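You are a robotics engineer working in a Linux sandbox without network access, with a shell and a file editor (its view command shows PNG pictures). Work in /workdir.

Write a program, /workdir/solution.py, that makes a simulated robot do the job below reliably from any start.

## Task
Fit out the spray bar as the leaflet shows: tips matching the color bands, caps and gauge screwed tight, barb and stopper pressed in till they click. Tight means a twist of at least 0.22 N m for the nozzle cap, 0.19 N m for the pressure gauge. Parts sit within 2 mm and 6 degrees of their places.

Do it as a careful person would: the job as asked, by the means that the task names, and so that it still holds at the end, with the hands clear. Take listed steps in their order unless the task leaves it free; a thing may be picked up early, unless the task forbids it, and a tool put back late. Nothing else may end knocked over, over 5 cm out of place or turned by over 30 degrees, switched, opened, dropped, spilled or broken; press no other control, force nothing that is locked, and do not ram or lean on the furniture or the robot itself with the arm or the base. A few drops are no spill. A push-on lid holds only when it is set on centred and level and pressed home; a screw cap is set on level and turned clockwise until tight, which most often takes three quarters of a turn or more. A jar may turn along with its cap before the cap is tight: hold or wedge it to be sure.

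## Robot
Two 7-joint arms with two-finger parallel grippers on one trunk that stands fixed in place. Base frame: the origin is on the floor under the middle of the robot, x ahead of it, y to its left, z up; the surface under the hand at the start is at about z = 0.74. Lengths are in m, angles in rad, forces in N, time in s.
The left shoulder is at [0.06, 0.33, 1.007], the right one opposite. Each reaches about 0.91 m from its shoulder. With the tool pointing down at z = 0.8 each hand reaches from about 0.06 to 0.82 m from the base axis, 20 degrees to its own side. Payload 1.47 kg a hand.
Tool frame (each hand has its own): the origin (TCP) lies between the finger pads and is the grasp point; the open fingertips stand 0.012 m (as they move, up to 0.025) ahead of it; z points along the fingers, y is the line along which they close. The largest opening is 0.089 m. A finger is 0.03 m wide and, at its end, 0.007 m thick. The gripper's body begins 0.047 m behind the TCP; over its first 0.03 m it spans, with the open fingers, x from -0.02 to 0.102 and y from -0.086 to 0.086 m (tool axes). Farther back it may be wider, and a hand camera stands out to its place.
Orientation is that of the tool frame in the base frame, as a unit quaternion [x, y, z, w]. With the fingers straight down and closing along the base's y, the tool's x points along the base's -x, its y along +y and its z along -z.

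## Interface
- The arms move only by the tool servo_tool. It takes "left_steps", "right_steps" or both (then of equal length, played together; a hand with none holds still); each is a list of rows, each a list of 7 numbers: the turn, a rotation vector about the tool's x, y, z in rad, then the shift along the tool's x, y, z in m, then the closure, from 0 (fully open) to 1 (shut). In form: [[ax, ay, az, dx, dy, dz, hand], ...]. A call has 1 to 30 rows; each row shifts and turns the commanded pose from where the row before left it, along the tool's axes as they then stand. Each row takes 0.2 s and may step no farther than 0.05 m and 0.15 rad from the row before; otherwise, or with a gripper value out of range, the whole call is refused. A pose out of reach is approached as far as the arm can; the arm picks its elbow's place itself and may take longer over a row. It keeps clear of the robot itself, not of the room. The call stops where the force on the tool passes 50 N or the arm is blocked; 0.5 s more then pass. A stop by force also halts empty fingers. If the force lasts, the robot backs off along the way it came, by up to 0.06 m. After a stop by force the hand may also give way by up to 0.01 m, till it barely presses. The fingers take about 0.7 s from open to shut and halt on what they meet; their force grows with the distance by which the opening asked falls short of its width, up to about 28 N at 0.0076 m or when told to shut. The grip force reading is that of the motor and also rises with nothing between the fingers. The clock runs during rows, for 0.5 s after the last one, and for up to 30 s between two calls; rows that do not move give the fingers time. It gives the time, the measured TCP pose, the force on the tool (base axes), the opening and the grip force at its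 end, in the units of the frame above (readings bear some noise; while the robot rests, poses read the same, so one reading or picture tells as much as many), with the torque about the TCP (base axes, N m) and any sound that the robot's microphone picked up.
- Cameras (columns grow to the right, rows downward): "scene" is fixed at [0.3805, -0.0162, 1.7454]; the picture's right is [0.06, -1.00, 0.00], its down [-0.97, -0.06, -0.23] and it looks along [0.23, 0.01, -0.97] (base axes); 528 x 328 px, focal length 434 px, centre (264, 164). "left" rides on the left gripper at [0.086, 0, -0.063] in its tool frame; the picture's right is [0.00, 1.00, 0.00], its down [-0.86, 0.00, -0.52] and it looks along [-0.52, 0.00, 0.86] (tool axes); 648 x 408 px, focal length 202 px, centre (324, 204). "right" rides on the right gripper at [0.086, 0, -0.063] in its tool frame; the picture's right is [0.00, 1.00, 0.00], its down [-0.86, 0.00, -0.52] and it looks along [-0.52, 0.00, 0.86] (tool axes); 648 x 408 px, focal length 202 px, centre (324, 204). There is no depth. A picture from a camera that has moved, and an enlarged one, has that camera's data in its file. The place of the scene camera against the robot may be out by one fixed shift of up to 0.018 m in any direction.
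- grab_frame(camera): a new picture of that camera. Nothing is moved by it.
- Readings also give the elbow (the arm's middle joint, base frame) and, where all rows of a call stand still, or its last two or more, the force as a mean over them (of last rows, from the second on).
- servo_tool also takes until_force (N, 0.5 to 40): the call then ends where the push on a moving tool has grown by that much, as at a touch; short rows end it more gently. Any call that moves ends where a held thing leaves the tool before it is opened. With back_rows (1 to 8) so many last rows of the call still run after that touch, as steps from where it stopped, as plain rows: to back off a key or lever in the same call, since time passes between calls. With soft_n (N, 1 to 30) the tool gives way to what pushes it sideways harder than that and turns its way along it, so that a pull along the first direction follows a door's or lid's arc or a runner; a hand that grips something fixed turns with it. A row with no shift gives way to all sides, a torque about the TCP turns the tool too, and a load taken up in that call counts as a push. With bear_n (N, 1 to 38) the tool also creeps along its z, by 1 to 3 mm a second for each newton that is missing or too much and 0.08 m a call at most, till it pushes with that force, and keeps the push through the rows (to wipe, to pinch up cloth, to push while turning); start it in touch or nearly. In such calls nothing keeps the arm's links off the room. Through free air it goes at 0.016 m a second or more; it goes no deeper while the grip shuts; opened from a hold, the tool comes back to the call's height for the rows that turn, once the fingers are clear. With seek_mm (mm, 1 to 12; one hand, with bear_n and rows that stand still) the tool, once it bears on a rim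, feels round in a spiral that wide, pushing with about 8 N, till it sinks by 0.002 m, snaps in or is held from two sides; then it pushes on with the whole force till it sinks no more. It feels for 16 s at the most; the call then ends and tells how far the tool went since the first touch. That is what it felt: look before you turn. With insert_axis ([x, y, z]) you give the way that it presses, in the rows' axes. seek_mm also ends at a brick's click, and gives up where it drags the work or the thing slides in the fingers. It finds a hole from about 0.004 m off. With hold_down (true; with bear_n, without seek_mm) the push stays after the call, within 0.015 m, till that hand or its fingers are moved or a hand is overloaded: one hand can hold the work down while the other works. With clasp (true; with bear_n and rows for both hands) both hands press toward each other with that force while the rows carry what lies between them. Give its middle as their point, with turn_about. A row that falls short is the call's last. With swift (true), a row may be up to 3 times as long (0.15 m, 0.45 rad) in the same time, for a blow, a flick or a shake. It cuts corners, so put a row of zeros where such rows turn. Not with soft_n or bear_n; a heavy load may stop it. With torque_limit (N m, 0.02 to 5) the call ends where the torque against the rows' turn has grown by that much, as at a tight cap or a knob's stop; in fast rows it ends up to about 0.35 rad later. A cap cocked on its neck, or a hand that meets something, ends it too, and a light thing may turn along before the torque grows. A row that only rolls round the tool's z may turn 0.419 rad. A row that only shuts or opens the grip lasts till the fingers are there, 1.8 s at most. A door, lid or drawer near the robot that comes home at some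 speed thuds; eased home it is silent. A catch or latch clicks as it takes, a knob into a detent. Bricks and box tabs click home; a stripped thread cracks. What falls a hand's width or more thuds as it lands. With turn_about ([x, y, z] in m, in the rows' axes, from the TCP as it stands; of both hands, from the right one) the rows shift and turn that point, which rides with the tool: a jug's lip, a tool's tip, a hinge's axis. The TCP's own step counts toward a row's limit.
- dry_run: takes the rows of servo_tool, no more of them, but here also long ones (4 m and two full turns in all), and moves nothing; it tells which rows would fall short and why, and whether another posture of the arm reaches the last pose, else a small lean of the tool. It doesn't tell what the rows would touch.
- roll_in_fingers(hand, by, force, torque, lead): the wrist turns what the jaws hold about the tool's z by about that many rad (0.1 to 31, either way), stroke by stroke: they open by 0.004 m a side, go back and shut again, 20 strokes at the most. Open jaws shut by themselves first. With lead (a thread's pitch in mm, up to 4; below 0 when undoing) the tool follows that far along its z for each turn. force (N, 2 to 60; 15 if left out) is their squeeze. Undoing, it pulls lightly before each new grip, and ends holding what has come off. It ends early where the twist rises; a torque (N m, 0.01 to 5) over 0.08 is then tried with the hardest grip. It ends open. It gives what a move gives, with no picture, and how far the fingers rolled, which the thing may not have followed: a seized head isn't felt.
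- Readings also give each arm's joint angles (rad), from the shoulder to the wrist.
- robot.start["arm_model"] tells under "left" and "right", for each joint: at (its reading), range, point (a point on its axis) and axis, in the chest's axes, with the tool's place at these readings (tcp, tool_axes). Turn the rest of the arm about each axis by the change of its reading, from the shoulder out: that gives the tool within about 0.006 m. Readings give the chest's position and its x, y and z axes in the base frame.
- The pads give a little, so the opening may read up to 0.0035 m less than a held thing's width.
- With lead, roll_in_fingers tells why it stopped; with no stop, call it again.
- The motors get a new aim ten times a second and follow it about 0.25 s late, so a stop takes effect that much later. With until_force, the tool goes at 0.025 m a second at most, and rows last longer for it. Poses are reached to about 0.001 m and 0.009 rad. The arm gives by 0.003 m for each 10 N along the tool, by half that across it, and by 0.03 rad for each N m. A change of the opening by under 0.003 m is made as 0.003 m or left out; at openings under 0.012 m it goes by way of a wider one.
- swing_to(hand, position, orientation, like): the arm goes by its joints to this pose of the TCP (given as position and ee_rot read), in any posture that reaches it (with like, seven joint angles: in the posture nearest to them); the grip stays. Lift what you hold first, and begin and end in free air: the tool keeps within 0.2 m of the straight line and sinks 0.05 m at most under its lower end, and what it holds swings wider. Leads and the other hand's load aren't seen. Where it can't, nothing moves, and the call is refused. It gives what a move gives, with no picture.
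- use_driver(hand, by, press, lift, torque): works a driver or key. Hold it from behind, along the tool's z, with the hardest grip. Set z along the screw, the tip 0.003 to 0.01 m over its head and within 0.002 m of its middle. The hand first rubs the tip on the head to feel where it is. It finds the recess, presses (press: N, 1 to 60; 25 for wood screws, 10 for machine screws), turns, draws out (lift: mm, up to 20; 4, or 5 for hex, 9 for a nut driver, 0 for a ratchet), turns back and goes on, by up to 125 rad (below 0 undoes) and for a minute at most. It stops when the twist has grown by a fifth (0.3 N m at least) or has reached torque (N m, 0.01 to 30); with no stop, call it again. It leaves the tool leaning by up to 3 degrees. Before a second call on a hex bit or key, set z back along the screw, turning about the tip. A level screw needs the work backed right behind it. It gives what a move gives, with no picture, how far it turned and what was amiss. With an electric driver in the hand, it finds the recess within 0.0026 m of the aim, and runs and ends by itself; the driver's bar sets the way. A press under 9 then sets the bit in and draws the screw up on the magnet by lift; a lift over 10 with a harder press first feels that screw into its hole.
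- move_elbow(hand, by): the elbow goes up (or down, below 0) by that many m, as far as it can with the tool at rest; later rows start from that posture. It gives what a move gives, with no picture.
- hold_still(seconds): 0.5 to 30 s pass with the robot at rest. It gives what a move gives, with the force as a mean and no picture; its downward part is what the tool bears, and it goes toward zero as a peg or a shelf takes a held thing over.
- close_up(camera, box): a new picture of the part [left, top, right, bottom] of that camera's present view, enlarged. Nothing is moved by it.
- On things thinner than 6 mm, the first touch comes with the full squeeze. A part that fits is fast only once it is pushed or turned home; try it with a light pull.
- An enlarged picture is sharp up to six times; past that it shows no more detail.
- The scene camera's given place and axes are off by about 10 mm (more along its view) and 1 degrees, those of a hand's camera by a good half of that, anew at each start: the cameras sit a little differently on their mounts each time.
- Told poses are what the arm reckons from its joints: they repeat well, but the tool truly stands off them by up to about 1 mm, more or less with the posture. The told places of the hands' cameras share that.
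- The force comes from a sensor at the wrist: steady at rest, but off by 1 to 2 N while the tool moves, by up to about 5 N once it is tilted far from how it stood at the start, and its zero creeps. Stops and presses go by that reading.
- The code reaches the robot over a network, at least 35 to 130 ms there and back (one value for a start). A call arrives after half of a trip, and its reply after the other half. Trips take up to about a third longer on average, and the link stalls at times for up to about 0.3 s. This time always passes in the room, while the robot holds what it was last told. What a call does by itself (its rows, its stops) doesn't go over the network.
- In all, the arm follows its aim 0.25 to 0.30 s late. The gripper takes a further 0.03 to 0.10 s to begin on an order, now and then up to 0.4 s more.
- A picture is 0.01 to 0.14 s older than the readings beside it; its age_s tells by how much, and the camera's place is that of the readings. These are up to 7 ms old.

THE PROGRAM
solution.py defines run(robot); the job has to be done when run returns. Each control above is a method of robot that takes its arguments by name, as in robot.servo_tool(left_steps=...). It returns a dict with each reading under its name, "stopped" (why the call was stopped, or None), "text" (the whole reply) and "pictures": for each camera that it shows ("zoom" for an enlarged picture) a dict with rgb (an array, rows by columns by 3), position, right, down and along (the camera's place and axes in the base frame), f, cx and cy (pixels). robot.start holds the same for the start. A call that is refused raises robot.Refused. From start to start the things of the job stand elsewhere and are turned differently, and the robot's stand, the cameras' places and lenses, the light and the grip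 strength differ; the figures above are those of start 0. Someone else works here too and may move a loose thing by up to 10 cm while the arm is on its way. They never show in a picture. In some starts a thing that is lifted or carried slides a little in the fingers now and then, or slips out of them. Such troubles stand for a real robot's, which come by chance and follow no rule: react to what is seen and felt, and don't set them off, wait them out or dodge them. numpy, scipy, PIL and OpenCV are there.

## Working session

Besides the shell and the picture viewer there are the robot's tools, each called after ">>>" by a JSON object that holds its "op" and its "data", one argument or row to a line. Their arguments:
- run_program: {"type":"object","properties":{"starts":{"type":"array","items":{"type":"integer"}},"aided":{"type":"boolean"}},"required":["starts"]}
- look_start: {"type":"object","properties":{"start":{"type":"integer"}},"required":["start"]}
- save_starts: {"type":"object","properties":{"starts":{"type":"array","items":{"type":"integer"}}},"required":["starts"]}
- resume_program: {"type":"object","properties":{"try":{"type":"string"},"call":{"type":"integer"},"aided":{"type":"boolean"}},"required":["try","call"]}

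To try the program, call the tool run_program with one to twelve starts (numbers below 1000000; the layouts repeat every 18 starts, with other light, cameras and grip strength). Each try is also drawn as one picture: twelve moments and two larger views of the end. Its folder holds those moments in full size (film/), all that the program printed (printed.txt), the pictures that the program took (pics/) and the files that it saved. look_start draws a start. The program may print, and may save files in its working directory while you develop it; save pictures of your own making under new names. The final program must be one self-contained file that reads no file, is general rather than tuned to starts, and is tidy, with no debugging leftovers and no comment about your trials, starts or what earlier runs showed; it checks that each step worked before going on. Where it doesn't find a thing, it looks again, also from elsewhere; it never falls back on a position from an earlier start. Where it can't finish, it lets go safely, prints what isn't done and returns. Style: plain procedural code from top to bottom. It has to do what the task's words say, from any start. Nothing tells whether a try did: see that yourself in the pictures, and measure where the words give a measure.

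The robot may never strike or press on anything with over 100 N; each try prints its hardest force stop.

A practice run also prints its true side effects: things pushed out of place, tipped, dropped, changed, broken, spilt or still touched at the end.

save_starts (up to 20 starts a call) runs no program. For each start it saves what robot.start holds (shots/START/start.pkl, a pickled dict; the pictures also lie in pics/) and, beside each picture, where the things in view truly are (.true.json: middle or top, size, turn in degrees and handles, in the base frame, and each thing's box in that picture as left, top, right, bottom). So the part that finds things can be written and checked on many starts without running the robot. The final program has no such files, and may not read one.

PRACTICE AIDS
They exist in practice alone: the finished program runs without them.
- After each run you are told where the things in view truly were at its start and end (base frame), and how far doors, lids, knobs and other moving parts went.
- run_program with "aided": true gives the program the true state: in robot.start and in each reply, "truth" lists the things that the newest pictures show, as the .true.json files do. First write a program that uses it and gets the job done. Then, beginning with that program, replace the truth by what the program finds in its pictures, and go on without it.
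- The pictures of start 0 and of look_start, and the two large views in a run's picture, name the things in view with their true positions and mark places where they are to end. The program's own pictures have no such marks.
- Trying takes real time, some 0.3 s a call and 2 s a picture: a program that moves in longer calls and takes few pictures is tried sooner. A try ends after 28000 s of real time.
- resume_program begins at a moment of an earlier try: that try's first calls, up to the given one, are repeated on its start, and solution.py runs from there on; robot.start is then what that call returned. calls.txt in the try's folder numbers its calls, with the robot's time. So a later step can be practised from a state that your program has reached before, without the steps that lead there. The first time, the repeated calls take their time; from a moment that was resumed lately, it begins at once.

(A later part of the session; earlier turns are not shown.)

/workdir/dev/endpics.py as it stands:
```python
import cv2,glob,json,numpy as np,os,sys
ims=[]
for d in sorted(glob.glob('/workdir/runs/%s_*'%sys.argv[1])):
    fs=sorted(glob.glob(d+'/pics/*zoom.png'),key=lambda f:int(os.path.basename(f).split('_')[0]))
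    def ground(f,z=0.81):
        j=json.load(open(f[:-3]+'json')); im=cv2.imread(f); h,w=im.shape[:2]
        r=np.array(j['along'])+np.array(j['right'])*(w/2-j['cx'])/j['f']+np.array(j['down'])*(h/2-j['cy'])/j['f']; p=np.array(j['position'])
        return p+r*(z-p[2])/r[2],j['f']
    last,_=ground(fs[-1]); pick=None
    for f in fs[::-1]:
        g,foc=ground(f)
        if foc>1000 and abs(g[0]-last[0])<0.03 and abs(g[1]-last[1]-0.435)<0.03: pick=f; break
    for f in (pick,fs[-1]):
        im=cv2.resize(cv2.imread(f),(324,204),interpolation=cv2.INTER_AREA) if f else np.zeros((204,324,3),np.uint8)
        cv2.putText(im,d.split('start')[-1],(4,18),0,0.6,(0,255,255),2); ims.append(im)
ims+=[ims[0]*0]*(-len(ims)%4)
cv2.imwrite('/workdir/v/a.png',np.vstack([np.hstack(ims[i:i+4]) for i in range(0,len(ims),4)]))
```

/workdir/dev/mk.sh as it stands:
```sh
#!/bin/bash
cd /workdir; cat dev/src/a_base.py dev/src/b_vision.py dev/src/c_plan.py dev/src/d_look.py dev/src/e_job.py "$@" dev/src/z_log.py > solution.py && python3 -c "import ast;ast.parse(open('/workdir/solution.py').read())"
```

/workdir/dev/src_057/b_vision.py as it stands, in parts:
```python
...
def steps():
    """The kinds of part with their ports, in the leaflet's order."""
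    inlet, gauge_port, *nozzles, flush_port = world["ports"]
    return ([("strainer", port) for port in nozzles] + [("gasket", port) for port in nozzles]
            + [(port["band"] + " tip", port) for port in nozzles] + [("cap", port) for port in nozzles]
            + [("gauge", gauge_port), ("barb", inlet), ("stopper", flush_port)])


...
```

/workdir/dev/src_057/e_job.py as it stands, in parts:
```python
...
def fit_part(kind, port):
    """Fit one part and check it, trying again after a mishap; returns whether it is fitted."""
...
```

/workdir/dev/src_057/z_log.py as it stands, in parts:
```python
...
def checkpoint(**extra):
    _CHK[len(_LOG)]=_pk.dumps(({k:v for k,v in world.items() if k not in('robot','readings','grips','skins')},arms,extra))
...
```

View /workdir/v/a.png

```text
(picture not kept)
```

```bash
cd /workdir && cat dev/src/c_plan.py
```

```text
# ---------------------------------------------------------------- choosing how to take and place a part

# Per kind, in mm: how deep its foot ends under the port's rim, and how far over its foot the fingers
# must stay to let it in.
SEATS = {"strainer": (33.3, 17), "gasket": (6.7, -1), "tip": (2.7, 5.5), "cap": (12.5, 1), "gauge": (10, 16),
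         "barb": (14, 15), "stopper": (12.5, 7)}
# Per kind: the tilts at which it may be let go on the table, each with the tilt that it then takes.
RELEASES = {"strainer": ((0, 0), (83, 83), (110, 83)), "gasket": ((0, 0), (30, 0)),
            "tip": ((0, 0), (28, 0), (101, 101)), "cap": ((0, 0), (35, 0), (90, 90)),
            "gauge": ((0, 0), (50, 50), (90, 90)), "barb": ((0, 0), (97, 97)), "stopper": ((0, 0), (90, 90))}
SCREWED, PRESSED = ("cap", "gauge"), ("gasket", "barb", "stopper")
JAW_ROOM = 6 * MM
MARGINS = (0, 2, 4, 7)
HEADINGS = np.arange(-180, 180, 10) * DEG
# Distances from shoulder to wrist, and what speaks against each.
STRAIN = (0.22, 0.24, 0.33, 0.4, 0.6, 0.637, 0.6371, 0.643, 0.6431), (1e3, 3, 1.2, 0, 0, 1.5, 5, 6, 1e3)


def seat_of(kind):
    return np.array(SEATS[kind.split()[-1]]) * MM


def grips_for(kind):
    """The sound ways to hold a kind of part between the pads.

    Each has the tool's lean while the part is upright, the part's foot in the tool frame, the width
    held, how well the pads cover it, and the height of the fingers' lowest corner over the foot.
    """
    known = world.setdefault("grips", {})
    if kind not in known:
        pieces = [(np.abs(piece[:, 0]).max(), piece[:, 2].min(), piece[:, 2].max())
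                  for piece in KINDS[kind][1] + KINDS[kind][2]]
        grid = np.meshgrid(np.arange(-180, 180, 5) * DEG, np.arange(-28, 29, 2) * MM, np.arange(-45.5, 50) * MM)
        lean, ahead, lowest = (values.reshape(-1, 1) for values in grid)
        high = lowest + finger_drop(lean, fingertip(2 * radius_of(kind)))
        width, cover, tip = np.zeros((3, len(lean)))

        def depth(s, h, end):
            """For each grip, how far within the pads' edge a point of the part lies."""
            x = (s - ahead) * np.cos(lean) + (h - high) * np.sin(lean)
            z = (s - ahead) * np.sin(lean) - (h - high) * np.cos(lean)
            return np.minimum(0.015 - np.abs(x), np.minimum(end - 0.001 - z, z - end + 0.037))

        for radius, bottom, top in sorted(pieces, key=lambda piece: (piece[0], piece[2] - piece[1])):
            end = fingertip(2 * radius)
            section = np.meshgrid(np.linspace(-radius, radius, 7), (bottom, top))
            touched = (depth(section[0].ravel(), section[1].ravel(), end) > -1.5 * MM).any(1)
            enough = min(3 * MM, 0.3 * (top - bottom) + 1e-9)
            held = np.clip(depth(0, np.linspace(bottom, top, 7)[1:-1], end) / enough, 0, 1).mean(1)
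            touched |= held > 0
            width[touched], tip[touched] = 2 * radius, end
            cover[touched] = held[touched] * (top - bottom > 2.5 * MM)
        lean, ahead, high = lean[:, 0], ahead[:, 0], high[:, 0]
        foot = np.column_stack([-ahead * np.cos(lean) - high * np.sin(lean), np.zeros(len(lean)),
                                high * np.cos(lean) - ahead * np.sin(lean)])
        grips = {"lean": lean, "foot": foot, "width": width, "cover": cover, "tip": tip, "ahead": ahead,
                 "lowest": high - finger_drop(lean, tip)}
        known[kind] = {name: values[cover > 0.2] for name, values in grips.items()}
    return known[kind]


def finger_drop(lean, tip):
    """How far the fingers' lowest corner lies under the TCP."""
    return (tip - 0.5 * MM) * np.cos(lean) + 15.5 * MM * np.abs(np.sin(lean))


def skin(piece, spacing):
    """Points all over a box."""
    low, high = piece.min(0), piece.max(0)
    marks = [np.linspace(a, b, int((b - a) / spacing) + 2) for a, b in zip(low, high)]
    points = np.stack(np.meshgrid(*marks), -1).reshape(-1, 3)
    return points[(np.isclose(points, low) | np.isclose(points, high)).any(1)]


def gripper_points(width):
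    """Points on the fingers, shut on that width and opened, and points on the rest of the hand."""
    known = world.setdefault("skins", {})
    if width not in known:
        opened = gripper_pieces(width + JAW_ROOM)
        known[width] = (np.concatenate([skin(piece, 0.004) for piece in opened[:4] + gripper_pieces(width)[:2]]),
                        np.concatenate([skin(piece, 0.012) for piece in opened[4:]]))
    return known[width]


def obstacles(without):
    """The pieces of all that stands on the table, but for one loose part or one port's neck."""
    things = [thing for thing in world["racks"] + world["parts"] if thing is not without]
    pieces = [piece for thing in things for piece in solid(thing)]
    for peg in pegs():
        if without is None or across(peg["foot"], without["foot"]) > 3 * MM:
            pieces += placed(peg, PEG)
    fitted = fitted_pieces()
    if without is not None and "holds" in without:
        fitted = [piece for piece in fitted
                  if across(piece.mean(0), without["foot"]) > 0.01 or piece[:, 2].max() < TABLE + 0.05]
    return pieces + fitted + world["leaflet"]


def height_maps(centre, pieces):
    """Heights around a place in cells of 1 mm, once for each of the margins."""
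    corner = centre[:2] - 0.35
    heights = np.full((700, 700), TABLE, np.float32)
    for piece in sorted(pieces, key=lambda piece: piece[:, 2].max()):
        cells = np.round((piece[:, 1::-1] - corner[::-1]) / MM).astype(np.int32)
        cv2.fillConvexPoly(heights, cv2.convexHull(cells), float(piece[:, 2].max()))
    discs = [cv2.getStructuringElement(cv2.MORPH_ELLIPSE, (2 * margin + 1,) * 2) for margin in MARGINS]
    return corner, [cv2.dilate(heights, disc) for disc in discs]


def room_under(maps, margin, points):
    """For each set of points, the least height by which they clear what is under them."""
    corner, layers = maps
    cells = np.clip(np.round((points[..., :2] - corner) / MM).astype(int), 0, 699)
    return (points[..., 2] - layers[margin][cells[..., 0], cells[..., 1]]).min(-1)


def stances(thing):
    """The headings from which a thing can be held, each with the difference from its upright lean."""
    axis = thing["axes"][:, 2]
    tilt, heading = np.arccos(np.clip(axis[2], -1, 1)), np.arctan2(axis[1], axis[0])
    if abs(axis[2]) > 0.995:
        return HEADINGS, np.full(len(HEADINGS), -tilt)
    return np.array([heading, heading + np.pi]), np.array([-tilt, tilt])


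def can_stand(thing, grips, floor):
    """Which grips leave the tool at a workable lean with the fingers over the floor."""
    good = np.zeros(len(grips["lean"]), bool)
    for offset in set(stances(thing)[1]):
        lean = wrap(grips["lean"] + offset)
        height = thing["foot"][2] - grips["foot"][:, 0] * np.sin(lean) + grips["foot"][:, 2] * np.cos(lean)
        good |= (lean > -38 * DEG) & (lean < 68 * DEG) & (height - finger_drop(lean, grips["tip"]) > floor + 0.3 * MM)
    return good


def pose_costs(places, headings, leans, width, maps):
    """For each hand, what speaks against gripping something that wide in each of these tool poses."""
    axes = np.array([tool_axes(heading, lean) for heading, lean in zip(headings, leans)])
    fingers, body = (places[:, None] + points @ axes.transpose(0, 2, 1) for points in gripper_points(width))
    tight = [room_under(maps, margin, fingers) < 0.2 * MM for margin in range(4)]
    cost = (np.select(tight, [1e3, 5.0, 2.0, 0.7], 0.0)
            + np.select([room_under(maps, margin, body) < margin * MM for margin in (1, 2)], [1e3, 5.0], 0.0)
            + np.interp(room_under(maps, 3, body), (0.002, 0.003, 0.012), (3, 1.5, 0))
            + 1e3 * ((leans < -38 * DEG) | (leans > 68 * DEG)))
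    costs = {}
    for hand in SIDE:
        wrists = wrist_places(hand, places, axes)
        under_wrist = wrists[:, None] + np.r_[RING[::3] * 0.04 - UP * 0.05, [-UP * 0.065]]
        far_out = np.abs(wrists[:, 1]) > np.maximum(0.53, np.abs(places[:, 1]) + 0.05)
        askew = np.abs(wrap(headings - outward(hand, places.mean(0))))
        leaning_aside = np.maximum(leans, 0) * np.sin(np.minimum(askew, np.pi / 2)) ** 2 * (leans > 0.6)
        costs[hand] = (cost + np.interp(stretch(hand, places, axes), *STRAIN)
                       + 1e3 * (far_out | (room_under(maps, 3, under_wrist) < 0.008))
                       + 0.5 * askew + 2.0 * leaning_aside)
        for place, heading, lean in arms[hand]["failed"]:
            costs[hand] += 2.0 * ((np.linalg.norm(places - place, axis=1) < 0.02)
                                  & (np.abs(wrap(headings - heading)) + np.abs(leans - lean) < 16 * DEG))
    return costs


def stance_costs(thing, grip, maps):
    """The tool poses that hold a thing with that grip, and their costs."""
    headings, offsets = stances(thing)
    leans = wrap(grip["lean"] + offsets)
    axes = np.array([tool_axes(heading, lean) for heading, lean in zip(headings, leans)])
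    places = thing["foot"] - axes @ grip["foot"]
    return list(zip(places, headings, leans)), pose_costs(places, headings, leans, grip["width"], maps)


def stroke_around(costs, best):
    """How many heading steps are free on either side of the best one, up to 60 degrees."""
    return [next((step for step in range(6) if costs[(best + way * (step + 1)) % len(costs)] > 5), 6)
            for way in (1, -1)]


def plan_move(part, goal, port=None, hands=tuple(SIDE)):
    """The best hand, grip and tool poses to bring a part to a goal pose, or None."""
    kind = part["kind"]
    grips = grips_for(kind)
    depth, least = seat_of(kind)
    usable = can_stand(part, grips, floor_at(middle(part))) & can_stand(goal, grips, TABLE)
    base = 4 * (1 - grips["cover"]) + np.abs(grips["ahead"]) / 0.03
    if port:
        usable &= (grips["lowest"] >= least) & (grips["lean"] > -1 * DEG)
        base += np.abs(grips["lean"] - 32 * DEG) / (20 * DEG)
        if kind == "strainer":
            base += np.maximum(0, least + 0.003 - grips["lowest"]) / 0.003
        elif kind != "gasket":
            base += (grips["lowest"] - least) / 0.02
        if kind in SCREWED:
            base += np.maximum(0, grips["lean"] - 45 * DEG) / (6 * DEG)
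    else:
        base += np.abs(wrap(grips["lean"] + stances(part)[1][0])) / (90 * DEG)
    here, there = height_maps(part["foot"], obstacles(part)), height_maps(goal["foot"], obstacles(port or part))
    best, tried = {"cost": 15.0}, set()
    for index in np.flatnonzero(usable)[np.argsort(base[usable])]:
        grip = {name: values[index] for name, values in grips.items()}
        spacing = 0.004 if grip["cover"] > 0.6 else 0.002
        alike = (grip["lean"], round(grip["ahead"] / spacing), round(grip["lowest"] / 0.003))
        if base[index] >= best["cost"] or len(tried) > 900:
            break
        if alike in tried:
            continue
        tried.add(alike)
        picks, pick_costs = stance_costs(part, grip, here)
        if min(pick_costs[hand].min() for hand in hands) + base[index] >= best["cost"]:
            continue
        sunk = 0 if not port else depth if kind in SCREWED else min(depth, grip["lowest"] - 0.001)
        puts, put_costs = stance_costs(dict(goal, foot=goal["foot"] - UP * sunk), grip, there)
        for hand in hands:
            pick, put = pick_costs[hand].argmin(), put_costs[hand].argmin()
            cost = base[index] + pick_costs[hand][pick] + put_costs[hand][put] + 0.5 * (hand != world["at work"])
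            stroke = stroke_around(put_costs[hand], put) if port and kind in SCREWED else (6, 6)
            cost += np.interp(sum(stroke), (3, 4, 10), (1e3, 2, 0))
            if cost < best["cost"]:
                best = {"cost": cost, "hand": hand, "grip": grip, "pick": picks[pick], "put": puts[put],
                        "stroke": (puts[put][1] + stroke[0] * 10 * DEG, puts[put][1] - stroke[1] * 10 * DEG)}
    return best if "hand" in best else None


def plan_fitting(part, port):
    return plan_move(part, {"kind": part["kind"], "foot": port["foot"], "axes": np.eye(3)}, port)


def free_spots():
    """Three places on the bare table that both hands reach easily, the best first."""
    corner, layers = height_maps(np.array([0.5, 0.0]), obstacles(None))
    room = cv2.distanceTransform((layers[0] < TABLE + MM).astype(np.uint8), cv2.DIST_L2, 5) * MM
    spots = []
    for spot in np.mgrid[0.44:0.63:0.01, -0.26:0.27:0.01].reshape(2, -1).T:
        row, column = ((spot - corner) / MM).astype(int)
        spots.append((min(room[row, column], 0.08) - 0.15 * across(spot, (0.53, 0)), spot))
    kept = []
    for _, spot in sorted(spots, key=lambda entry: -entry[0]):
        if len(kept) < 3 and all(across(spot, other) > 0.08 for other in kept):
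            kept.append(spot)
    return kept


def rests_at(spot, kind):
    """Poses in which a part can be let go on a spot of the table, each with the pose in which it comes to rest."""
    for tilts in RELEASES[kind.split()[-1]]:
        for heading in np.array([0, 35, -35, 180, 145, -145]) * DEG if tilts[0] else (0,):
            poses = [resting(kind, tilt * DEG, heading, TABLE) for tilt in tilts]
            yield [dict(pose, foot=pose["foot"] + np.r_[spot - middle(pose)[:2], 0]) for pose in poses]


def plan_relay(part, port):
    """The best move to a free spot from which the part can be brought to its port, or None."""
    plans = []
    for spot in free_spots():
        for release, rest in rests_at(spot, part["kind"]):
            first = plan_move(part, release)
            if first:
                second = plan_fitting(rest, port)
                further = 15 + 5 * (abs(rest["axes"][2, 2] - part["axes"][2, 2]) < 0.1)
                plans.append(dict(first, rest=rest, cost=first["cost"] + (second["cost"] if second else further)))
                if plans[-1]["cost"] < 4:
                    return plans[-1]
        if any(plan["cost"] < 8 for plan in plans):
            break
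    return min(plans, key=lambda plan: plan["cost"], default=None)


def plan_tamping(port, top):
    """The hand and the pose that put the edge of the shut fingertips on a port's middle, that high over its rim."""
    headings, leans = (values.ravel() for values in np.meshgrid(HEADINGS[9:28], np.arange(30, 61, 5) * DEG))
    edge = (-14.5 * MM, 0, fingertip(0) - MM)
    places = port["foot"] + UP * top - np.array([tool_axes(*turn) @ edge for turn in zip(headings, leans)])
    costs = pose_costs(places, headings, leans, 0.0, height_maps(port["foot"], obstacles(port)))
    turns = np.abs(wrap(headings - aim(world["at work"])[1]))
    for hand in SIDE:
        costs[hand] += (leans - 30 * DEG) / (20 * DEG) + (hand != world["at work"]) + 0.6 * turns
    hand = min(SIDE, key=lambda hand: costs[hand].min())
    best = costs[hand].argmin()
    return hand, (places[best], headings[best], leans[best])


def plan_pinch(part):
    """For a crowded part: any hold across its middle by which it can be carried to a free spot, or None."""
    centre, points, floor = middle(part), np.concatenate(solid(part)), floor_at(middle(part))
    here, spot = height_maps(centre, obstacles(part)), np.r_[free_spots()[0], centre[2] + TABLE - floor]
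    grid = np.meshgrid(np.arange(-30, 61, 5) * DEG, np.arange(-12, 13, 3) * MM, np.arange(2, 21, 3) * MM)
    leans, sideways, back = (values.ravel() for values in grid)
    best = {"cost": 14.0}
    for heading in np.arange(-90, 91, 10) * DEG:
        spread = (points - centre) @ level(heading + np.pi / 2)
        width = round(np.ptp(spread), 3)
        tip = fingertip(width)
        pinched = centre + level(heading + np.pi / 2) * (spread.max() + spread.min()) / 2
        places = pinched - np.array([tool_axes(heading, lean) @ (x, 0, tip - z)
                                     for lean, x, z in zip(leans, sideways, back)])
        over = places[:, 2] - finger_drop(leans, tip) > floor + 0.5 * MM
        if not over.any():
            continue
        edge = np.minimum(0.015 - np.abs(sideways), back)[over]
        costs = pose_costs(places[over], np.full(over.sum(), heading), leans[over], width, here)
        for hand in SIDE:
            cost = costs[hand] + np.interp(edge, (0.002, 0.008), (4, 0)) + np.abs(leans[over]) + width / 0.04
            if cost.min() < best["cost"]:
                index = np.flatnonzero(over)[cost.argmin()]
                best = {"cost": cost.min(), "hand": hand, "pick": (places[index], heading, leans[index]),
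                        "grip": {"width": width, "tip": tip, "loose": True}}
    if "hand" not in best:
        return None
    ways = stances(part)[0]
    turn = np.clip(wrap(2 * (outward(best["hand"], spot) - ways[0])) / 2, -1.2, 1.2) if len(ways) == 2 else 0.0
    put = orbit((best["pick"][0] + spot - centre, *best["pick"][1:]), spot, turn)
    spin = Rotation.from_rotvec(UP * turn).as_matrix()
    return dict(best, put=put, rest=dict(part, foot=spot + spin @ (part["foot"] - centre), axes=spin @ part["axes"]))
```

```bash
cd /workdir && grep -H "not seen in its port\|does not come down\|does not go" runs/0[3-5]*/printed.txt | grep -v "^runs/[^:]*: *[0-9]" | cut -c6-140; sed -n 328,340p dev/src/e_job.py; grep -n "def grasp" -B36 -A32 dev/src/e_job.py | sed -n 1,80p; awk '$1>=370 && $1<=392' runs/057_start175/calls.txt | awk '{printf "%s:%s:%s ",$1,$2,substr($4,1,5)}'
python3 - <<'E'
import cv2,numpy as np
d='runs/057_start175/pics/%d_zoom.png'
ims=[cv2.resize(cv2.imread(d%n),(432,272),interpolation=cv2.INTER_AREA) for n in (344,390,403,345,404,418)]
cv2.imwrite('v/a.png',np.vstack([np.hstack(ims[:3]),np.hstack(ims[3:])]))
E
```

```text
057_start175/printed.txt:The gasket is not fitted yet: it is not seen in its port.
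        move_upright(hand, aim(hand)[0][2] - finger_room(hand, port) - 4 * MM, 4.0, 0.016)
        note("lay", finger_room(hand, port) / MM)
        if finger_room(hand, port) > 2.5 * MM:
            press(hand, 8.0, 1.4)
        if finger_room(hand, port) > 4 * MM or not holding(hand):
            raise Trouble("the gasket does not come down on its port")
    elif port["kind"] == "nozzle":
        feed(hand, port, depth - 0.9 * MM, depth + 4 * MM, 12.0)
    else:
        feed(hand, port, 5 * MM, depth, 10.0)
    let_go(hand)


92-    """Go to a pose in free air, the last part straight down and ready for a touch; loads are carried low.
93-
94-    The arm has to arrive in a posture from which it reaches the further poses too.
95-    """
96-    low = arms[hand]["held"] or across(aim(hand)[0], pose[0]) < 0.12 and not twisted(hand)
97-    if not (low and skim(hand, unwound(hand, pose), (pose, *further))):
98-        travel(hand, pose, (pose, *further))
99-    if not in_reach(hand, [pose], further):
100-        swing_toward(hand, unwound(hand, pose))
101-        travel(hand, pose)
102-    if creep(hand, pose[0], 6.0, 0):
103-        raise Trouble("the %s hand met something on its way down" % hand)
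104-
105-
106-def feel_the_table(hand):
107-    """Touch the bare table lightly, to learn by how much the arm misjudges its height."""
108-    lean = 30 * DEG
109-    for spot in free_spots():
110-        try:
111-            put_to_work(hand)
112-            arms[hand]["closure"] = 0.75
113-            place = np.r_[spot, TABLE + finger_drop(lean, fingertip(jaw_gap(hand)))]
114-            touch = place, outward(hand, place), lean
115-            come_down(hand, raised(touch, 0.01), touch)
116-            felt = move_upright(hand, place[2] - 6 * MM, 4.0, 0.016)
117-            error = tool_pose(hand)[0][2] - finger_drop(lean, fingertip(opening(hand))) - TABLE
118-            note("TABLE", hand, felt, error / MM, spot / MM)
119-            glide(hand, raised(aim(hand), 0.03))
120-        except Trouble:
121-            continue
122-        if felt and abs(error) < 3.8 * MM:
123-            arms[hand]["height error"] += error
124-            take_stock(hand)
125-            return
126-
127-
128:def grasp(part, plan, *further):
129-    """Look at a part once more from close by, and shut the fingers on it as planned."""
130-    hand, grip, kind = plan["hand"], plan["grip"], part["kind"]
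131-    arms[hand]["closure"] = 1 - (grip["width"] + JAW_ROOM) / FULL_OPEN
132-    pick = unwound(hand, plan["pick"])
133-    corner = pick[0][2] - finger_drop(pick[2], grip["tip"])
134-    size = np.ptp(np.concatenate(solid(part))[:, :2], axis=0).max()
135-    above = raised(pick, max(0.02, TABLE + 0.045 - corner))
136-    lookout = stand_back(hand, (*above[:2], max(above[2], -10 * DEG)), middle(part), size / 2 + 4 * MM)
137-    lookout, above = in_the_clear(hand, lookout, above)
138-    come_down(hand, lookout, above, pick, *further)
139-    view = view_of(hand, middle(part), 3 if size > 0.025 else 4.5)
140-    mend_glare(view)
141-    seen = fit(view, part, ON_A_FLOOR, (4, 2, 1, 0.6))
142-    note("hover", kind, (middle(seen) - middle(part)) / MM, seen["match"])
143-    if seen["match"] < 0.3 or across(middle(seen), middle(part)) > 5 * MM:
144-        raise Trouble("the %s is not where it was seen" % kind)
145-    turn = wrap(stances(seen)[0][0] - stances(part)[0][0])
146-    pick = orbit((pick[0] + seen["foot"] - part["foot"], *pick[1:]), seen["foot"], turn)
147-    settle(hand, raised(pick, above[0][2] - pick[0][2]), 0.6 * MM, 3)
148-    on_the_floor = corner < floor_at(middle(part)) + MM and kind == "gasket"
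149-    touched = move_upright(hand, pick[0][2] - 4 * MM * on_the_floor, 4.0, 4 * MM + 4 * MM * on_the_floor)
150-    note("down", touched, (tool_pose(hand)[0] - pick[0]) / MM, reading(hand, "wrist_force"))
151-    if touched and tool_pose(hand)[0][2] > pick[0][2] + 2.5 * MM:
152-        raise Trouble("the fingers met something beside the " + kind)
153-    if not touched and not on_the_floor:
154-        settle(hand, pick, 0.7 * MM, 3)
155-    width = set_jaws(hand, grip["width"] - 4.5 * MM if kind == "gasket" else 0)
156-    note("shut", width / MM, reading(hand, "grasp_force"), reading(hand, "wrist_force"))
157-    if not (0.4 * grip["width"] if "loose" in grip else grip["width"] - 2.5 * MM) < width < grip["width"] + 2.5 * MM:
158-        raise Trouble("the jaws did not shut on the " + kind)
159-    held = against_the_hand(hand, seen)
160-    if "loose" not in grip:
370:527.5:dry_r 371:529.4:servo 372:529.6:dry_r 373:530.4:servo 374:530.5:close 375:532.2:hold_ 376:533.2:servo 377:534.9:servo 378:535.0:dry_r 379:536.6:servo 380:536.7:dry_r 381:537.6:servo 382:537.7:close 383:537.9:dry_r 384:540.1:servo 385:540.2:close 386:542.2:servo 387:543.8:swing 388:545.7:servo 389:545.8:close 390:548.2:servo 391:549.5:swing 392:551.2:servo 
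```

View /workdir/v/a.png

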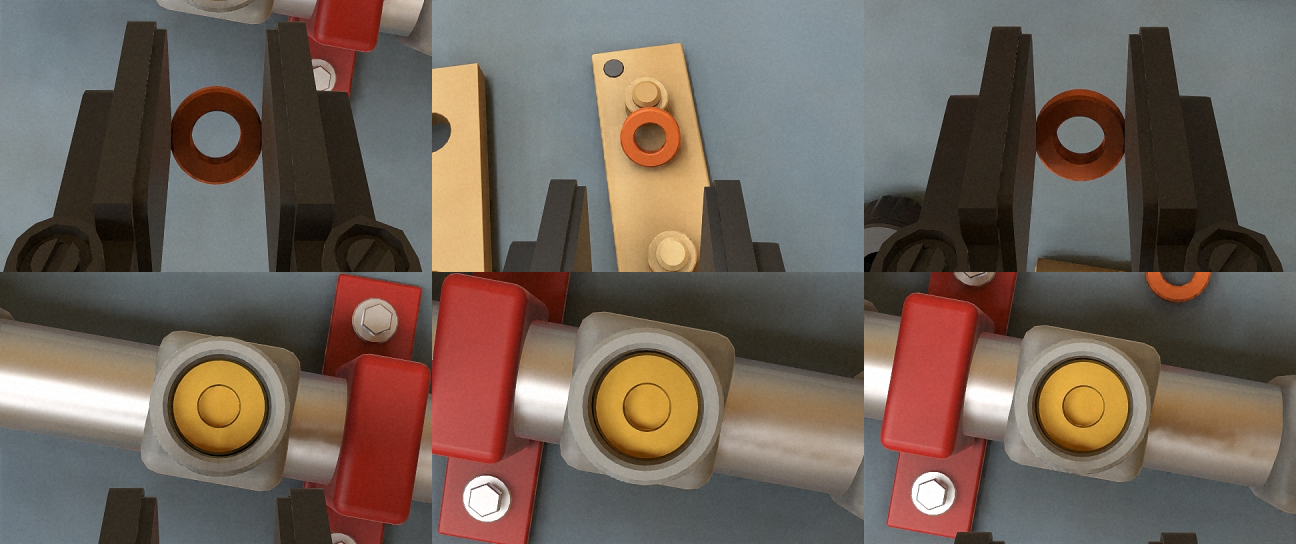

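```bash
cd /workdir && for f in runs/044_start103 runs/036_start85 runs/031_start67; do grep -A9 "PLAN gasket \[68[0-9].*, 20[0-9]" $f/notes.txt | cut -c1-170; echo; done; echo; python3 - <<'E'
import glob,re
rows=[]
for f in sorted(glob.glob('/workdir/runs/0[3-5]*/notes.txt')):
    N=open(f).read().split('\n')
    for i,n in enumerate(N):
        if 'PLAN gasket' in n and 'relay' not in n:
            t=n.split('] ',1)[1]; tilt=int(t.split()[0]); ang=eval(re.findall(r'\[[^\]]*\]',t)[0]); low,ahead,cov=map(float,t.split(']')[1].split())
            h=[m for m in N[i+1:i+8] if ' held gasket' in m]; lay=[m for m in N[i+1:i+10] if ' lay ' in m]; s=[m for m in N[i+1:i+13] if ' sits ' in m]
            if h and lay and s: rows.append((f[14:26],tilt,ang[1],ang[3],low,ahead,cov,h[0].split('gasket')[1],lay[0].split()[-1],s[0].split('gasket')[1]))
print(len(rows))
import collections
print(collections.Counter((r[1],r[2],r[3],r[4],r[5]) for r in rows).most_common(14))
for r in rows:
    if r[1]>10: print(*r)
E
```

```text
 542 418 PLAN gasket [688.5, 207.3] 36  right 4.53 [79.6, 56.0, 10.0, 20.0] -0.5 4.0 0.67
 565 427 hover gasket [0.5, 0.0, 0.0] 0.93
 571 430 down False [-0.4, 0.2, -0.3] [-1.8, -0.6, 0.7]
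 572 432 shut 18.7 13.6 [-1.7, -0.7, 0.8]
 583 439 held gasket [0.4, 0.1] 0.87 slid [-0.8, 0.0, -1.4] 5.69 0.89 18.7
 583 440 port nozzle [-0.2, 0.7] 0.76
 590 444 feed [0.0, 0.0] True -1.03 0.56 [0.5, 1.1] [-1.3, -0.7, 1.3]
 595 451 sits gasket [-0.3, 0.9, 8.1] 0.95
 606 460 bear 25.0 {'soft_n': 3.0} 3.0 [0.8, -2.1, -5.4] [-5.0, -2.3, 24.6] 0.0  
 609 461 bear 2.0 {'soft_n': 3.0} 2.3 [-0.2, -2.4, -4.6] [2.0, -1.4, 3.4] 0.0  

 437 325 PLAN gasket [688.9, 207.9] 36  right 5.56 [81.9, 56.0, 10.0, 20.0] -0.5 4.0 0.67
 462 334 hover gasket [0.4, -0.6, 0.0] 0.92
 468 337 down False [0.3, 0.5, 0.1] [0.2, 0.3, -0.5]
 470 339 shut 18.7 11.3 [0.2, 0.2, -0.5]
 481 346 held gasket [0.1, 0.0] 0.85 slid [-1.2, 0.0, -1.3] 6.31 0.9 18.7
 481 347 port nozzle [0.1, -0.4] 0.67
 488 351 feed [0.0, 0.0] True -1.2 0.35 [0.3, 0.4] [0.7, 0.2, 0.7]
 494 358 sits gasket [0.2, 0.1, 8.8] 0.97
 505 366 bear 25.0 {'soft_n': 3.0} 3.1 [0.9, 0.2, -5.8] [-2.1, 0.7, 24.3] 0.0  
 507 367 bear 2.0 {'soft_n': 3.0} 2.3 [0.6, 0.2, -5.5] [3.6, 0.9, 2.7] 0.0  

 372 304 PLAN gasket [689.1, 206.2] 36  right 5.14 [82.7, 56.0, 10.0, 20.0] -0.5 4.0 0.67
 388 310 hover gasket [0.3, 0.2, 0.0] 0.92
 393 313 down False [-0.2, 0.0, -0.1] [-0.3, 0.6, 0.8]
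 396 315 shut 18.7 17.0 [-0.3, 0.5, 0.7]
 406 322 held gasket [0.5, 0.1] 0.83 slid [-0.5, 0.0, -1.4] 7.12 0.86 18.7
 406 323 port nozzle [-0.5, 0.4] 0.8
 412 326 feed [0.0, 0.0] True -1.37 0.67 [0.1, 0.5] [0.0, 0.8, 0.8]
 418 333 sits gasket [0.0, 0.2, 3.1] 0.84
 428 341 bear 25.0 {'soft_n': 3.0} 3.0 [0.7, 0.5, -5.5] [-3.7, 0.5, 24.6] 0.0  
 430 342 bear 2.0 {'soft_n': 3.0} 2.2 [0.3, -0.3, -4.8] [3.6, 0.5, 2.8] 0.0  


40
[((0, 35.0, 35.0, -0.5, -2.0), 16), ((0, 30.0, 30.0, -0.5, 0.0), 8), ((0, 35.0, 35.0, 0.5, -2.0), 6), ((0, 30.0, 30.0, 0.5, 0.0), 4), ((0, 40.0, 40.0, -0.5, -4.0), 2), ((0, 15.0, 15.0, -0.5, 6.0), 1), ((36, 4.0, 40.0, -0.5, -4.0), 1), ((36, -1.0, 35.0, -0.5, -2.0), 1), ((0, 40.0, 40.0, 0.5, -4.0), 1)]
045_start114 36 4.0 40.0 -0.5 -4.0 0.76  [1.1, -0.1] 0.77 slid [1.2, -0.1, 2.4] 4.23 0.86 18.7 -1.08  [0.6, 0.6, 4.2] 0.92
045_start115 36 -1.0 35.0 -0.5 -2.0 0.73  [1.4, 0.1] 0.78 slid [1.4, 0.1, 0.6] 5.44 0.8 18.9 -0.01  [-0.8, -0.5, 7.5] 0.91
```

```bash
cd /workdir && python3 - <<'E'
import glob,re,collections,numpy as np
G=collections.defaultdict(list)
for f in sorted(glob.glob('/workdir/runs/0[3-5]*/notes.txt')):
    N=open(f).read().split('\n')
    for i,n in enumerate(N):
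        if 'PLAN gasket' in n and 'relay' not in n:
            t=n.split('] ',1)[1]; tilt=int(t.split()[0]); ang=eval(re.findall(r'\[[^\]]*\]',t)[0]); low,ahead,cov=map(float,t.split(']')[1].split())
            h=[m for m in N[i+1:i+8] if ' held gasket' in m]; s=[m for m in N[i+1:i+13] if ' sits ' in m]
            if h and s:
                a=re.findall(r'\[[^\]]*\]',h[0]); sl=eval(a[1]); tl=float(h[0].split(']')[2].split()[0]); st=eval(a[0]); z=eval(re.findall(r'\[[^\]]*\]',s[0])[0])
                G[(tilt,ang[3],ahead,round(ang[1]-ang[3]))].append(st[:1]+[sl[0],sl[2],tl]+z+[np.hypot(*z[:2])])
for k in sorted(G):
    a=np.array(G[k]); print(k,len(a),'still',a[:,0].mean().round(1),'slid',a[:,1:4].mean(0).round(1),'sits z',np.percentile(a[:,6],[0,50,100]).round(1),'off max',a[:,7].max().round(1))
E
cat > dev/xg.py <<'E'

def do_the_job():
    for kind, port in steps()[:8]:
        checkpoint(tag=kind)
        if not fit_part(kind, port):
            return
E
dev/mk.sh dev/xg.py
```

```text
(0, 15.0, 6.0, 0) 1 still 0.8 slid [-0.6 -2.1  6.8] sits z [7.1 7.1 7.1] off max 0.8
(0, 30.0, 0.0, 0) 75 still 0.2 slid [0.3 1.  6.8] sits z [ 0.6  6.4 10.1] off max 1.1
(0, 35.0, -2.0, 0) 168 still 0.2 slid [0.5 1.9 6.4] sits z [1.2 6.2 9.8] off max 1.2
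(0, 40.0, -4.0, 0) 11 still 0.1 slid [0.2 2.6 6. ] sits z [0.  3.3 6.6] off max 1.1
(36, 0.0, 8.0, 36) 1 still -0.2 slid [-0.9 -1.1 -2.5] sits z [6.5 6.5 6.5] off max 0.1
(36, 20.0, 4.0, 36) 4 still 0.4 slid [-0.7 -1.3  6.3] sits z [2.1 5.6 8.8] off max 0.9
(36, 35.0, -2.0, -36) 8 still 0.9 slid [1.2 1.5 5.6] sits z [4.  7.  9.1] off max 0.9
(36, 40.0, -4.0, -36) 4 still 1.1 slid [1.2 2.6 6.6] sits z [2.4 3.6 9.2] off max 0.8
```

>>> {"op": "run_program", "data": {
  "starts": [175]
}}

```text
start 175: the program ran to its end; ended at 513 s after 362 calls; force stops 0; side effects: none; picture: runs/058_start175/film.png
truly, at the start (base frame, m): tip strainer middle [0.51, 0.1, 0.753], turned 54.0 degrees; tip gasket middle [0.689, 0.207, 0.753], turned -86.0 degrees; green spray tip middle [0.524, -0.115, 0.75], turned -122.0 degrees; tip strainer middle [0.63, 0.02, 0.753], turned -141.0 degrees; tip gasket middle [0.69, 0.17, 0.757], turned -90.0 degrees; yellow spray tip middle [0.74, 0.128, 0.75], turned 48.0 degrees; tip strainer middle [0.729, -0.075, 0.753], turned 151.0 degrees; tip gasket middle [0.69, 0.12, 0.757], turned -90.0 degrees; blue spray tip middle [0.562, 0.016, 0.75], turned 85.0 degrees; tip strainer middle [0.556, 0.096, 0.753], turned 13.0 degrees; tip gasket middle [0.69, 0.07, 0.757], turned -90.0 degrees; red spray tip middle [0.419, 0.165, 0.75], turned -114.0 degrees; nozzle cap middle [0.698, -0.012, 0.749], turned -77.0 degrees; nozzle cap middle [0.549, -0.317, 0.749], turned 45.0 degrees; nozzle cap middle [0.639, -0.194, 0.749], turned 168.0 degrees; nozzle cap middle [0.505, -0.199, 0.749], turned 149.0 degrees
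truly, at the end (base frame, m): tip strainer middle [0.8, -0.01, 0.8], turned 34.0 degrees; tip gasket middle [0.8, -0.235, 0.817], turned -164.0 degrees; green spray tip middle [0.524, -0.115, 0.75], turned -122.0 degrees; tip strainer middle [0.8, -0.16, 0.8], turned -165.0 degrees; tip gasket middle [0.8, -0.01, 0.817], turned -107.0 degrees; yellow spray tip middle [0.74, 0.128, 0.75], turned 48.0 degrees; tip strainer middle [0.8, -0.235, 0.8], turned 127.0 degrees; tip gasket middle [0.801, -0.085, 0.816], turned -111.0 degrees; blue spray tip middle [0.562, 0.016, 0.75], turned 85.0 degrees; tip strainer middle [0.8, -0.085, 0.8], turned -14.0 degrees; tip gasket middle [0.801, -0.16, 0.816], turned -109.0 degrees; red spray tip middle [0.419, 0.165, 0.75], turned -114.0 degrees; nozzle cap middle [0.698, -0.012, 0.749], turned -77.0 degrees; nozzle cap middle [0.549, -0.317, 0.749], turned 45.0 degrees; nozzle cap middle [0.639, -0.194, 0.749], turned 168.0 degrees; nozzle cap middle [0.505, -0.199, 0.749], turned 149.0 degrees
Not fitted: green tip, yellow tip, blue tip, red tip, cap, cap, cap, cap, gauge, barb, stopper
```

```bash
cd /workdir && cp dev/final_057.py solution.py; grep -A16 "PLAN gasket \[68[0-9].*, 20[0-9]" runs/058_start175/notes.txt | cut -c1-170
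```

```text
 440 317 PLAN gasket [689.6, 206.3] 36  right 5.07 [82.1, 56.0, 10.0, 20.0] -0.5 4.0 0.67
 457 323 hover gasket [-0.1, 0.4, 0.0] 0.92
 463 326 down False [-0.4, -0.5, 0.5] [2.1, 1.5, -0.8]
 466 329 shut 18.4 13.3 [2.4, 1.2, -0.5]
 477 336 held gasket [0.1, 0.1] 0.81 slid [-0.8, 0.0, -1.1] 6.72 0.77 18.4
 477 337 port nozzle [-0.7, -0.5] 0.81
 483 340 lay 0.07
 489 347 sits gasket [0.1, -0.2, 2.1] 0.71
 501 355 bear 25.0 {'soft_n': 3.0} [1.9, 1.5, -5.1] [-2.1, 0.8, 24.7] 0.0  
 503 356 bear 2.0 {'soft_n': 3.0} [1.9, 1.4, -4.7] [3.1, 0.4, 2.7] 0.0  
 503 356 tamp -0.66 [1.9, 1.5] [10.0, 30.0] 
```

```bash
cd /workdir && cmp solution.py dev/final_057.py && echo same && python3 dev/endpics.py 057 && ls runs | tail -30 && wc -l solution.py
```

```text
same
052_start152
053_start141
054_start141
055_start159
055_start160
055_start161
055_start162
055_start163
055_start164
055_start165
055_start166
055_start167
055_start168
055_start169
055_start170
056_start167
056_start170
057_start173
057_start175
057_start177
057_start178
057_start179
057_start180
057_start181
057_start182
057_start183
057_start184
057_start185
057_start186
058_start175
2205 solution.py
```

View /workdir/v/a.png

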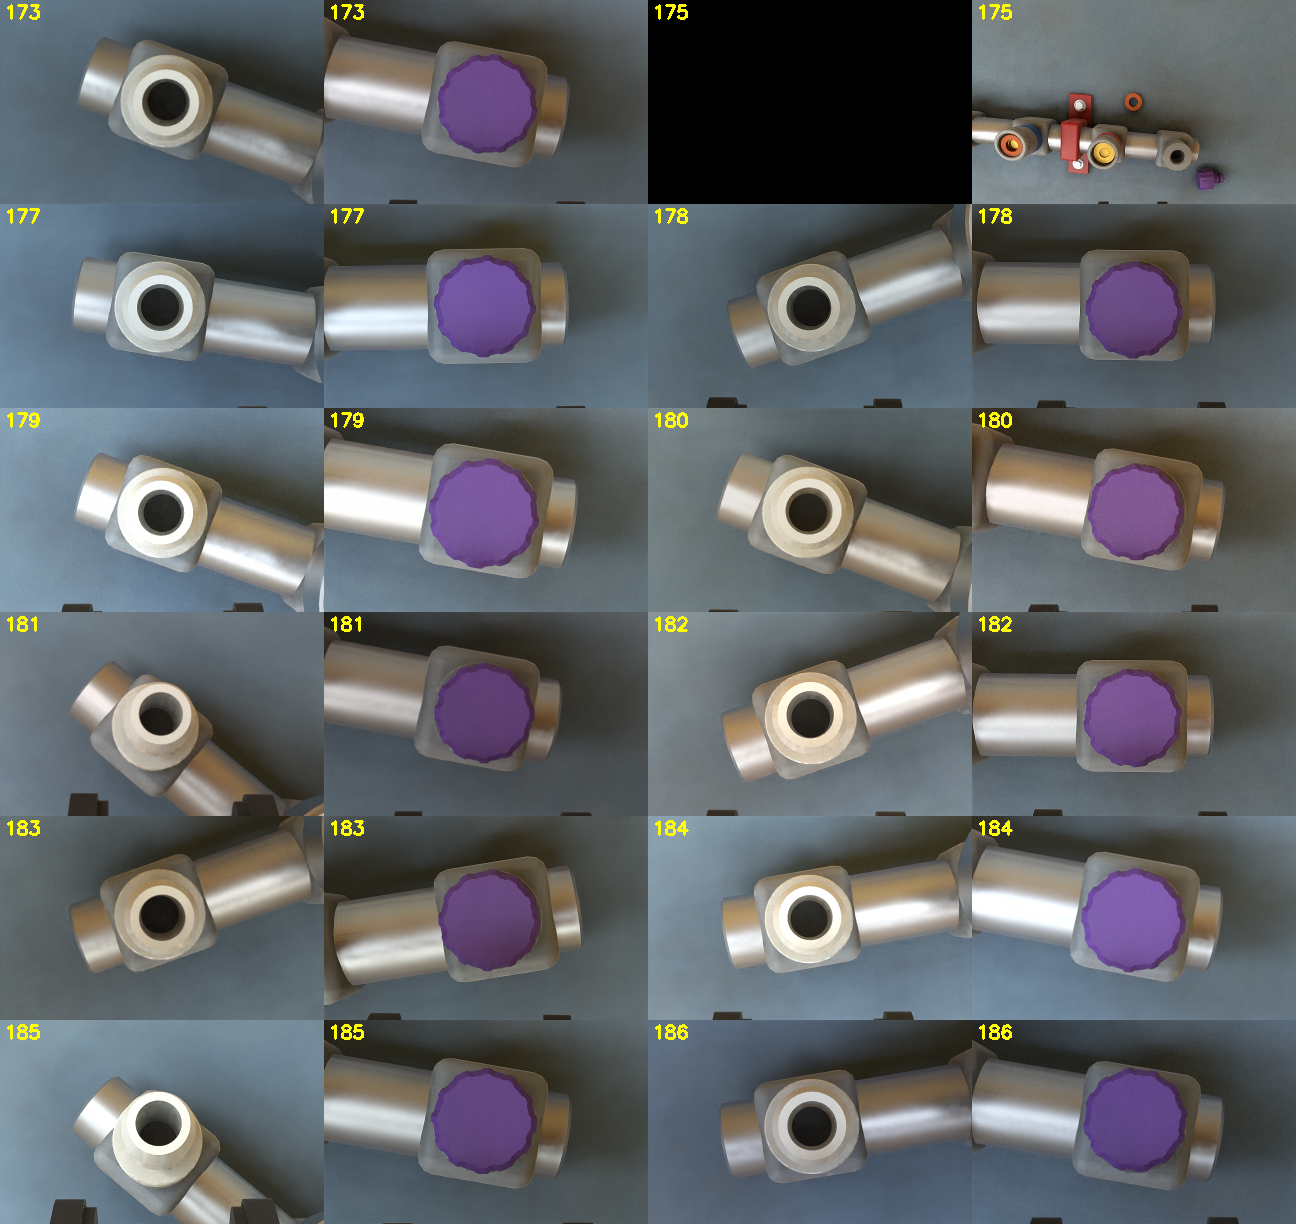

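```bash
cd /workdir && cat dev/endpics.py; ls runs/057_start177 runs/057_start177/film; cat runs/057_start177/printed.txt
```

```text
import cv2,glob,json,numpy as np,os,sys
ims=[]
for d in sorted(glob.glob('/workdir/runs/%s_*'%sys.argv[1])):
    fs=sorted(glob.glob(d+'/pics/*zoom.png'),key=lambda f:int(os.path.basename(f).split('_')[0]))
    def ground(f,z=0.81):
        j=json.load(open(f[:-3]+'json')); im=cv2.imread(f); h,w=im.shape[:2]
        r=np.array(j['along'])+np.array(j['right'])*(w/2-j['cx'])/j['f']+np.array(j['down'])*(h/2-j['cy'])/j['f']; p=np.array(j['position'])
        return p+r*(z-p[2])/r[2],j['f']
    last,_=ground(fs[-1]); pick=None
    for f in fs[::-1]:
        g,foc=ground(f)
        if foc>1000 and abs(g[0]-last[0])<0.03 and abs(g[1]-last[1]-0.435)<0.03: pick=f; break
    for f in (pick,fs[-1]):
        im=cv2.resize(cv2.imread(f),(324,204),interpolation=cv2.INTER_AREA) if f else np.zeros((204,324,3),np.uint8)
        cv2.putText(im,d.split('start')[-1],(4,18),0,0.6,(0,255,255),2); ims.append(im)
ims+=[ims[0]*0]*(-len(ims)%4)
cv2.imwrite('/workdir/v/a.png',np.vstack([np.hstack(ims[i:i+4]) for i in range(0,len(ims),4)]))
runs/057_start177:
calls.txt
film
film.png
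pics
printed.txt
solution.py

runs/057_start177/film:
00_0s.png
01_48s.png
02_88s.png
03_153s.png
04_223s.png
05_344s.png
06_493s.png
07_718s.png
08_843s.png
09_1038s.png
10_1215s.png
11_1484s.png
The cap is tight: 0.29 N m after 372 degrees.
The cap is tight: 0.43 N m after 356 degrees.
The cap is tight: 0.29 N m after 362 degrees.
The cap is tight: 0.32 N m after 370 degrees.
The gauge is tight: 0.28 N m after 1063 degrees.
The barb has clicked home.
The stopper has clicked home.
All parts are fitted.
```

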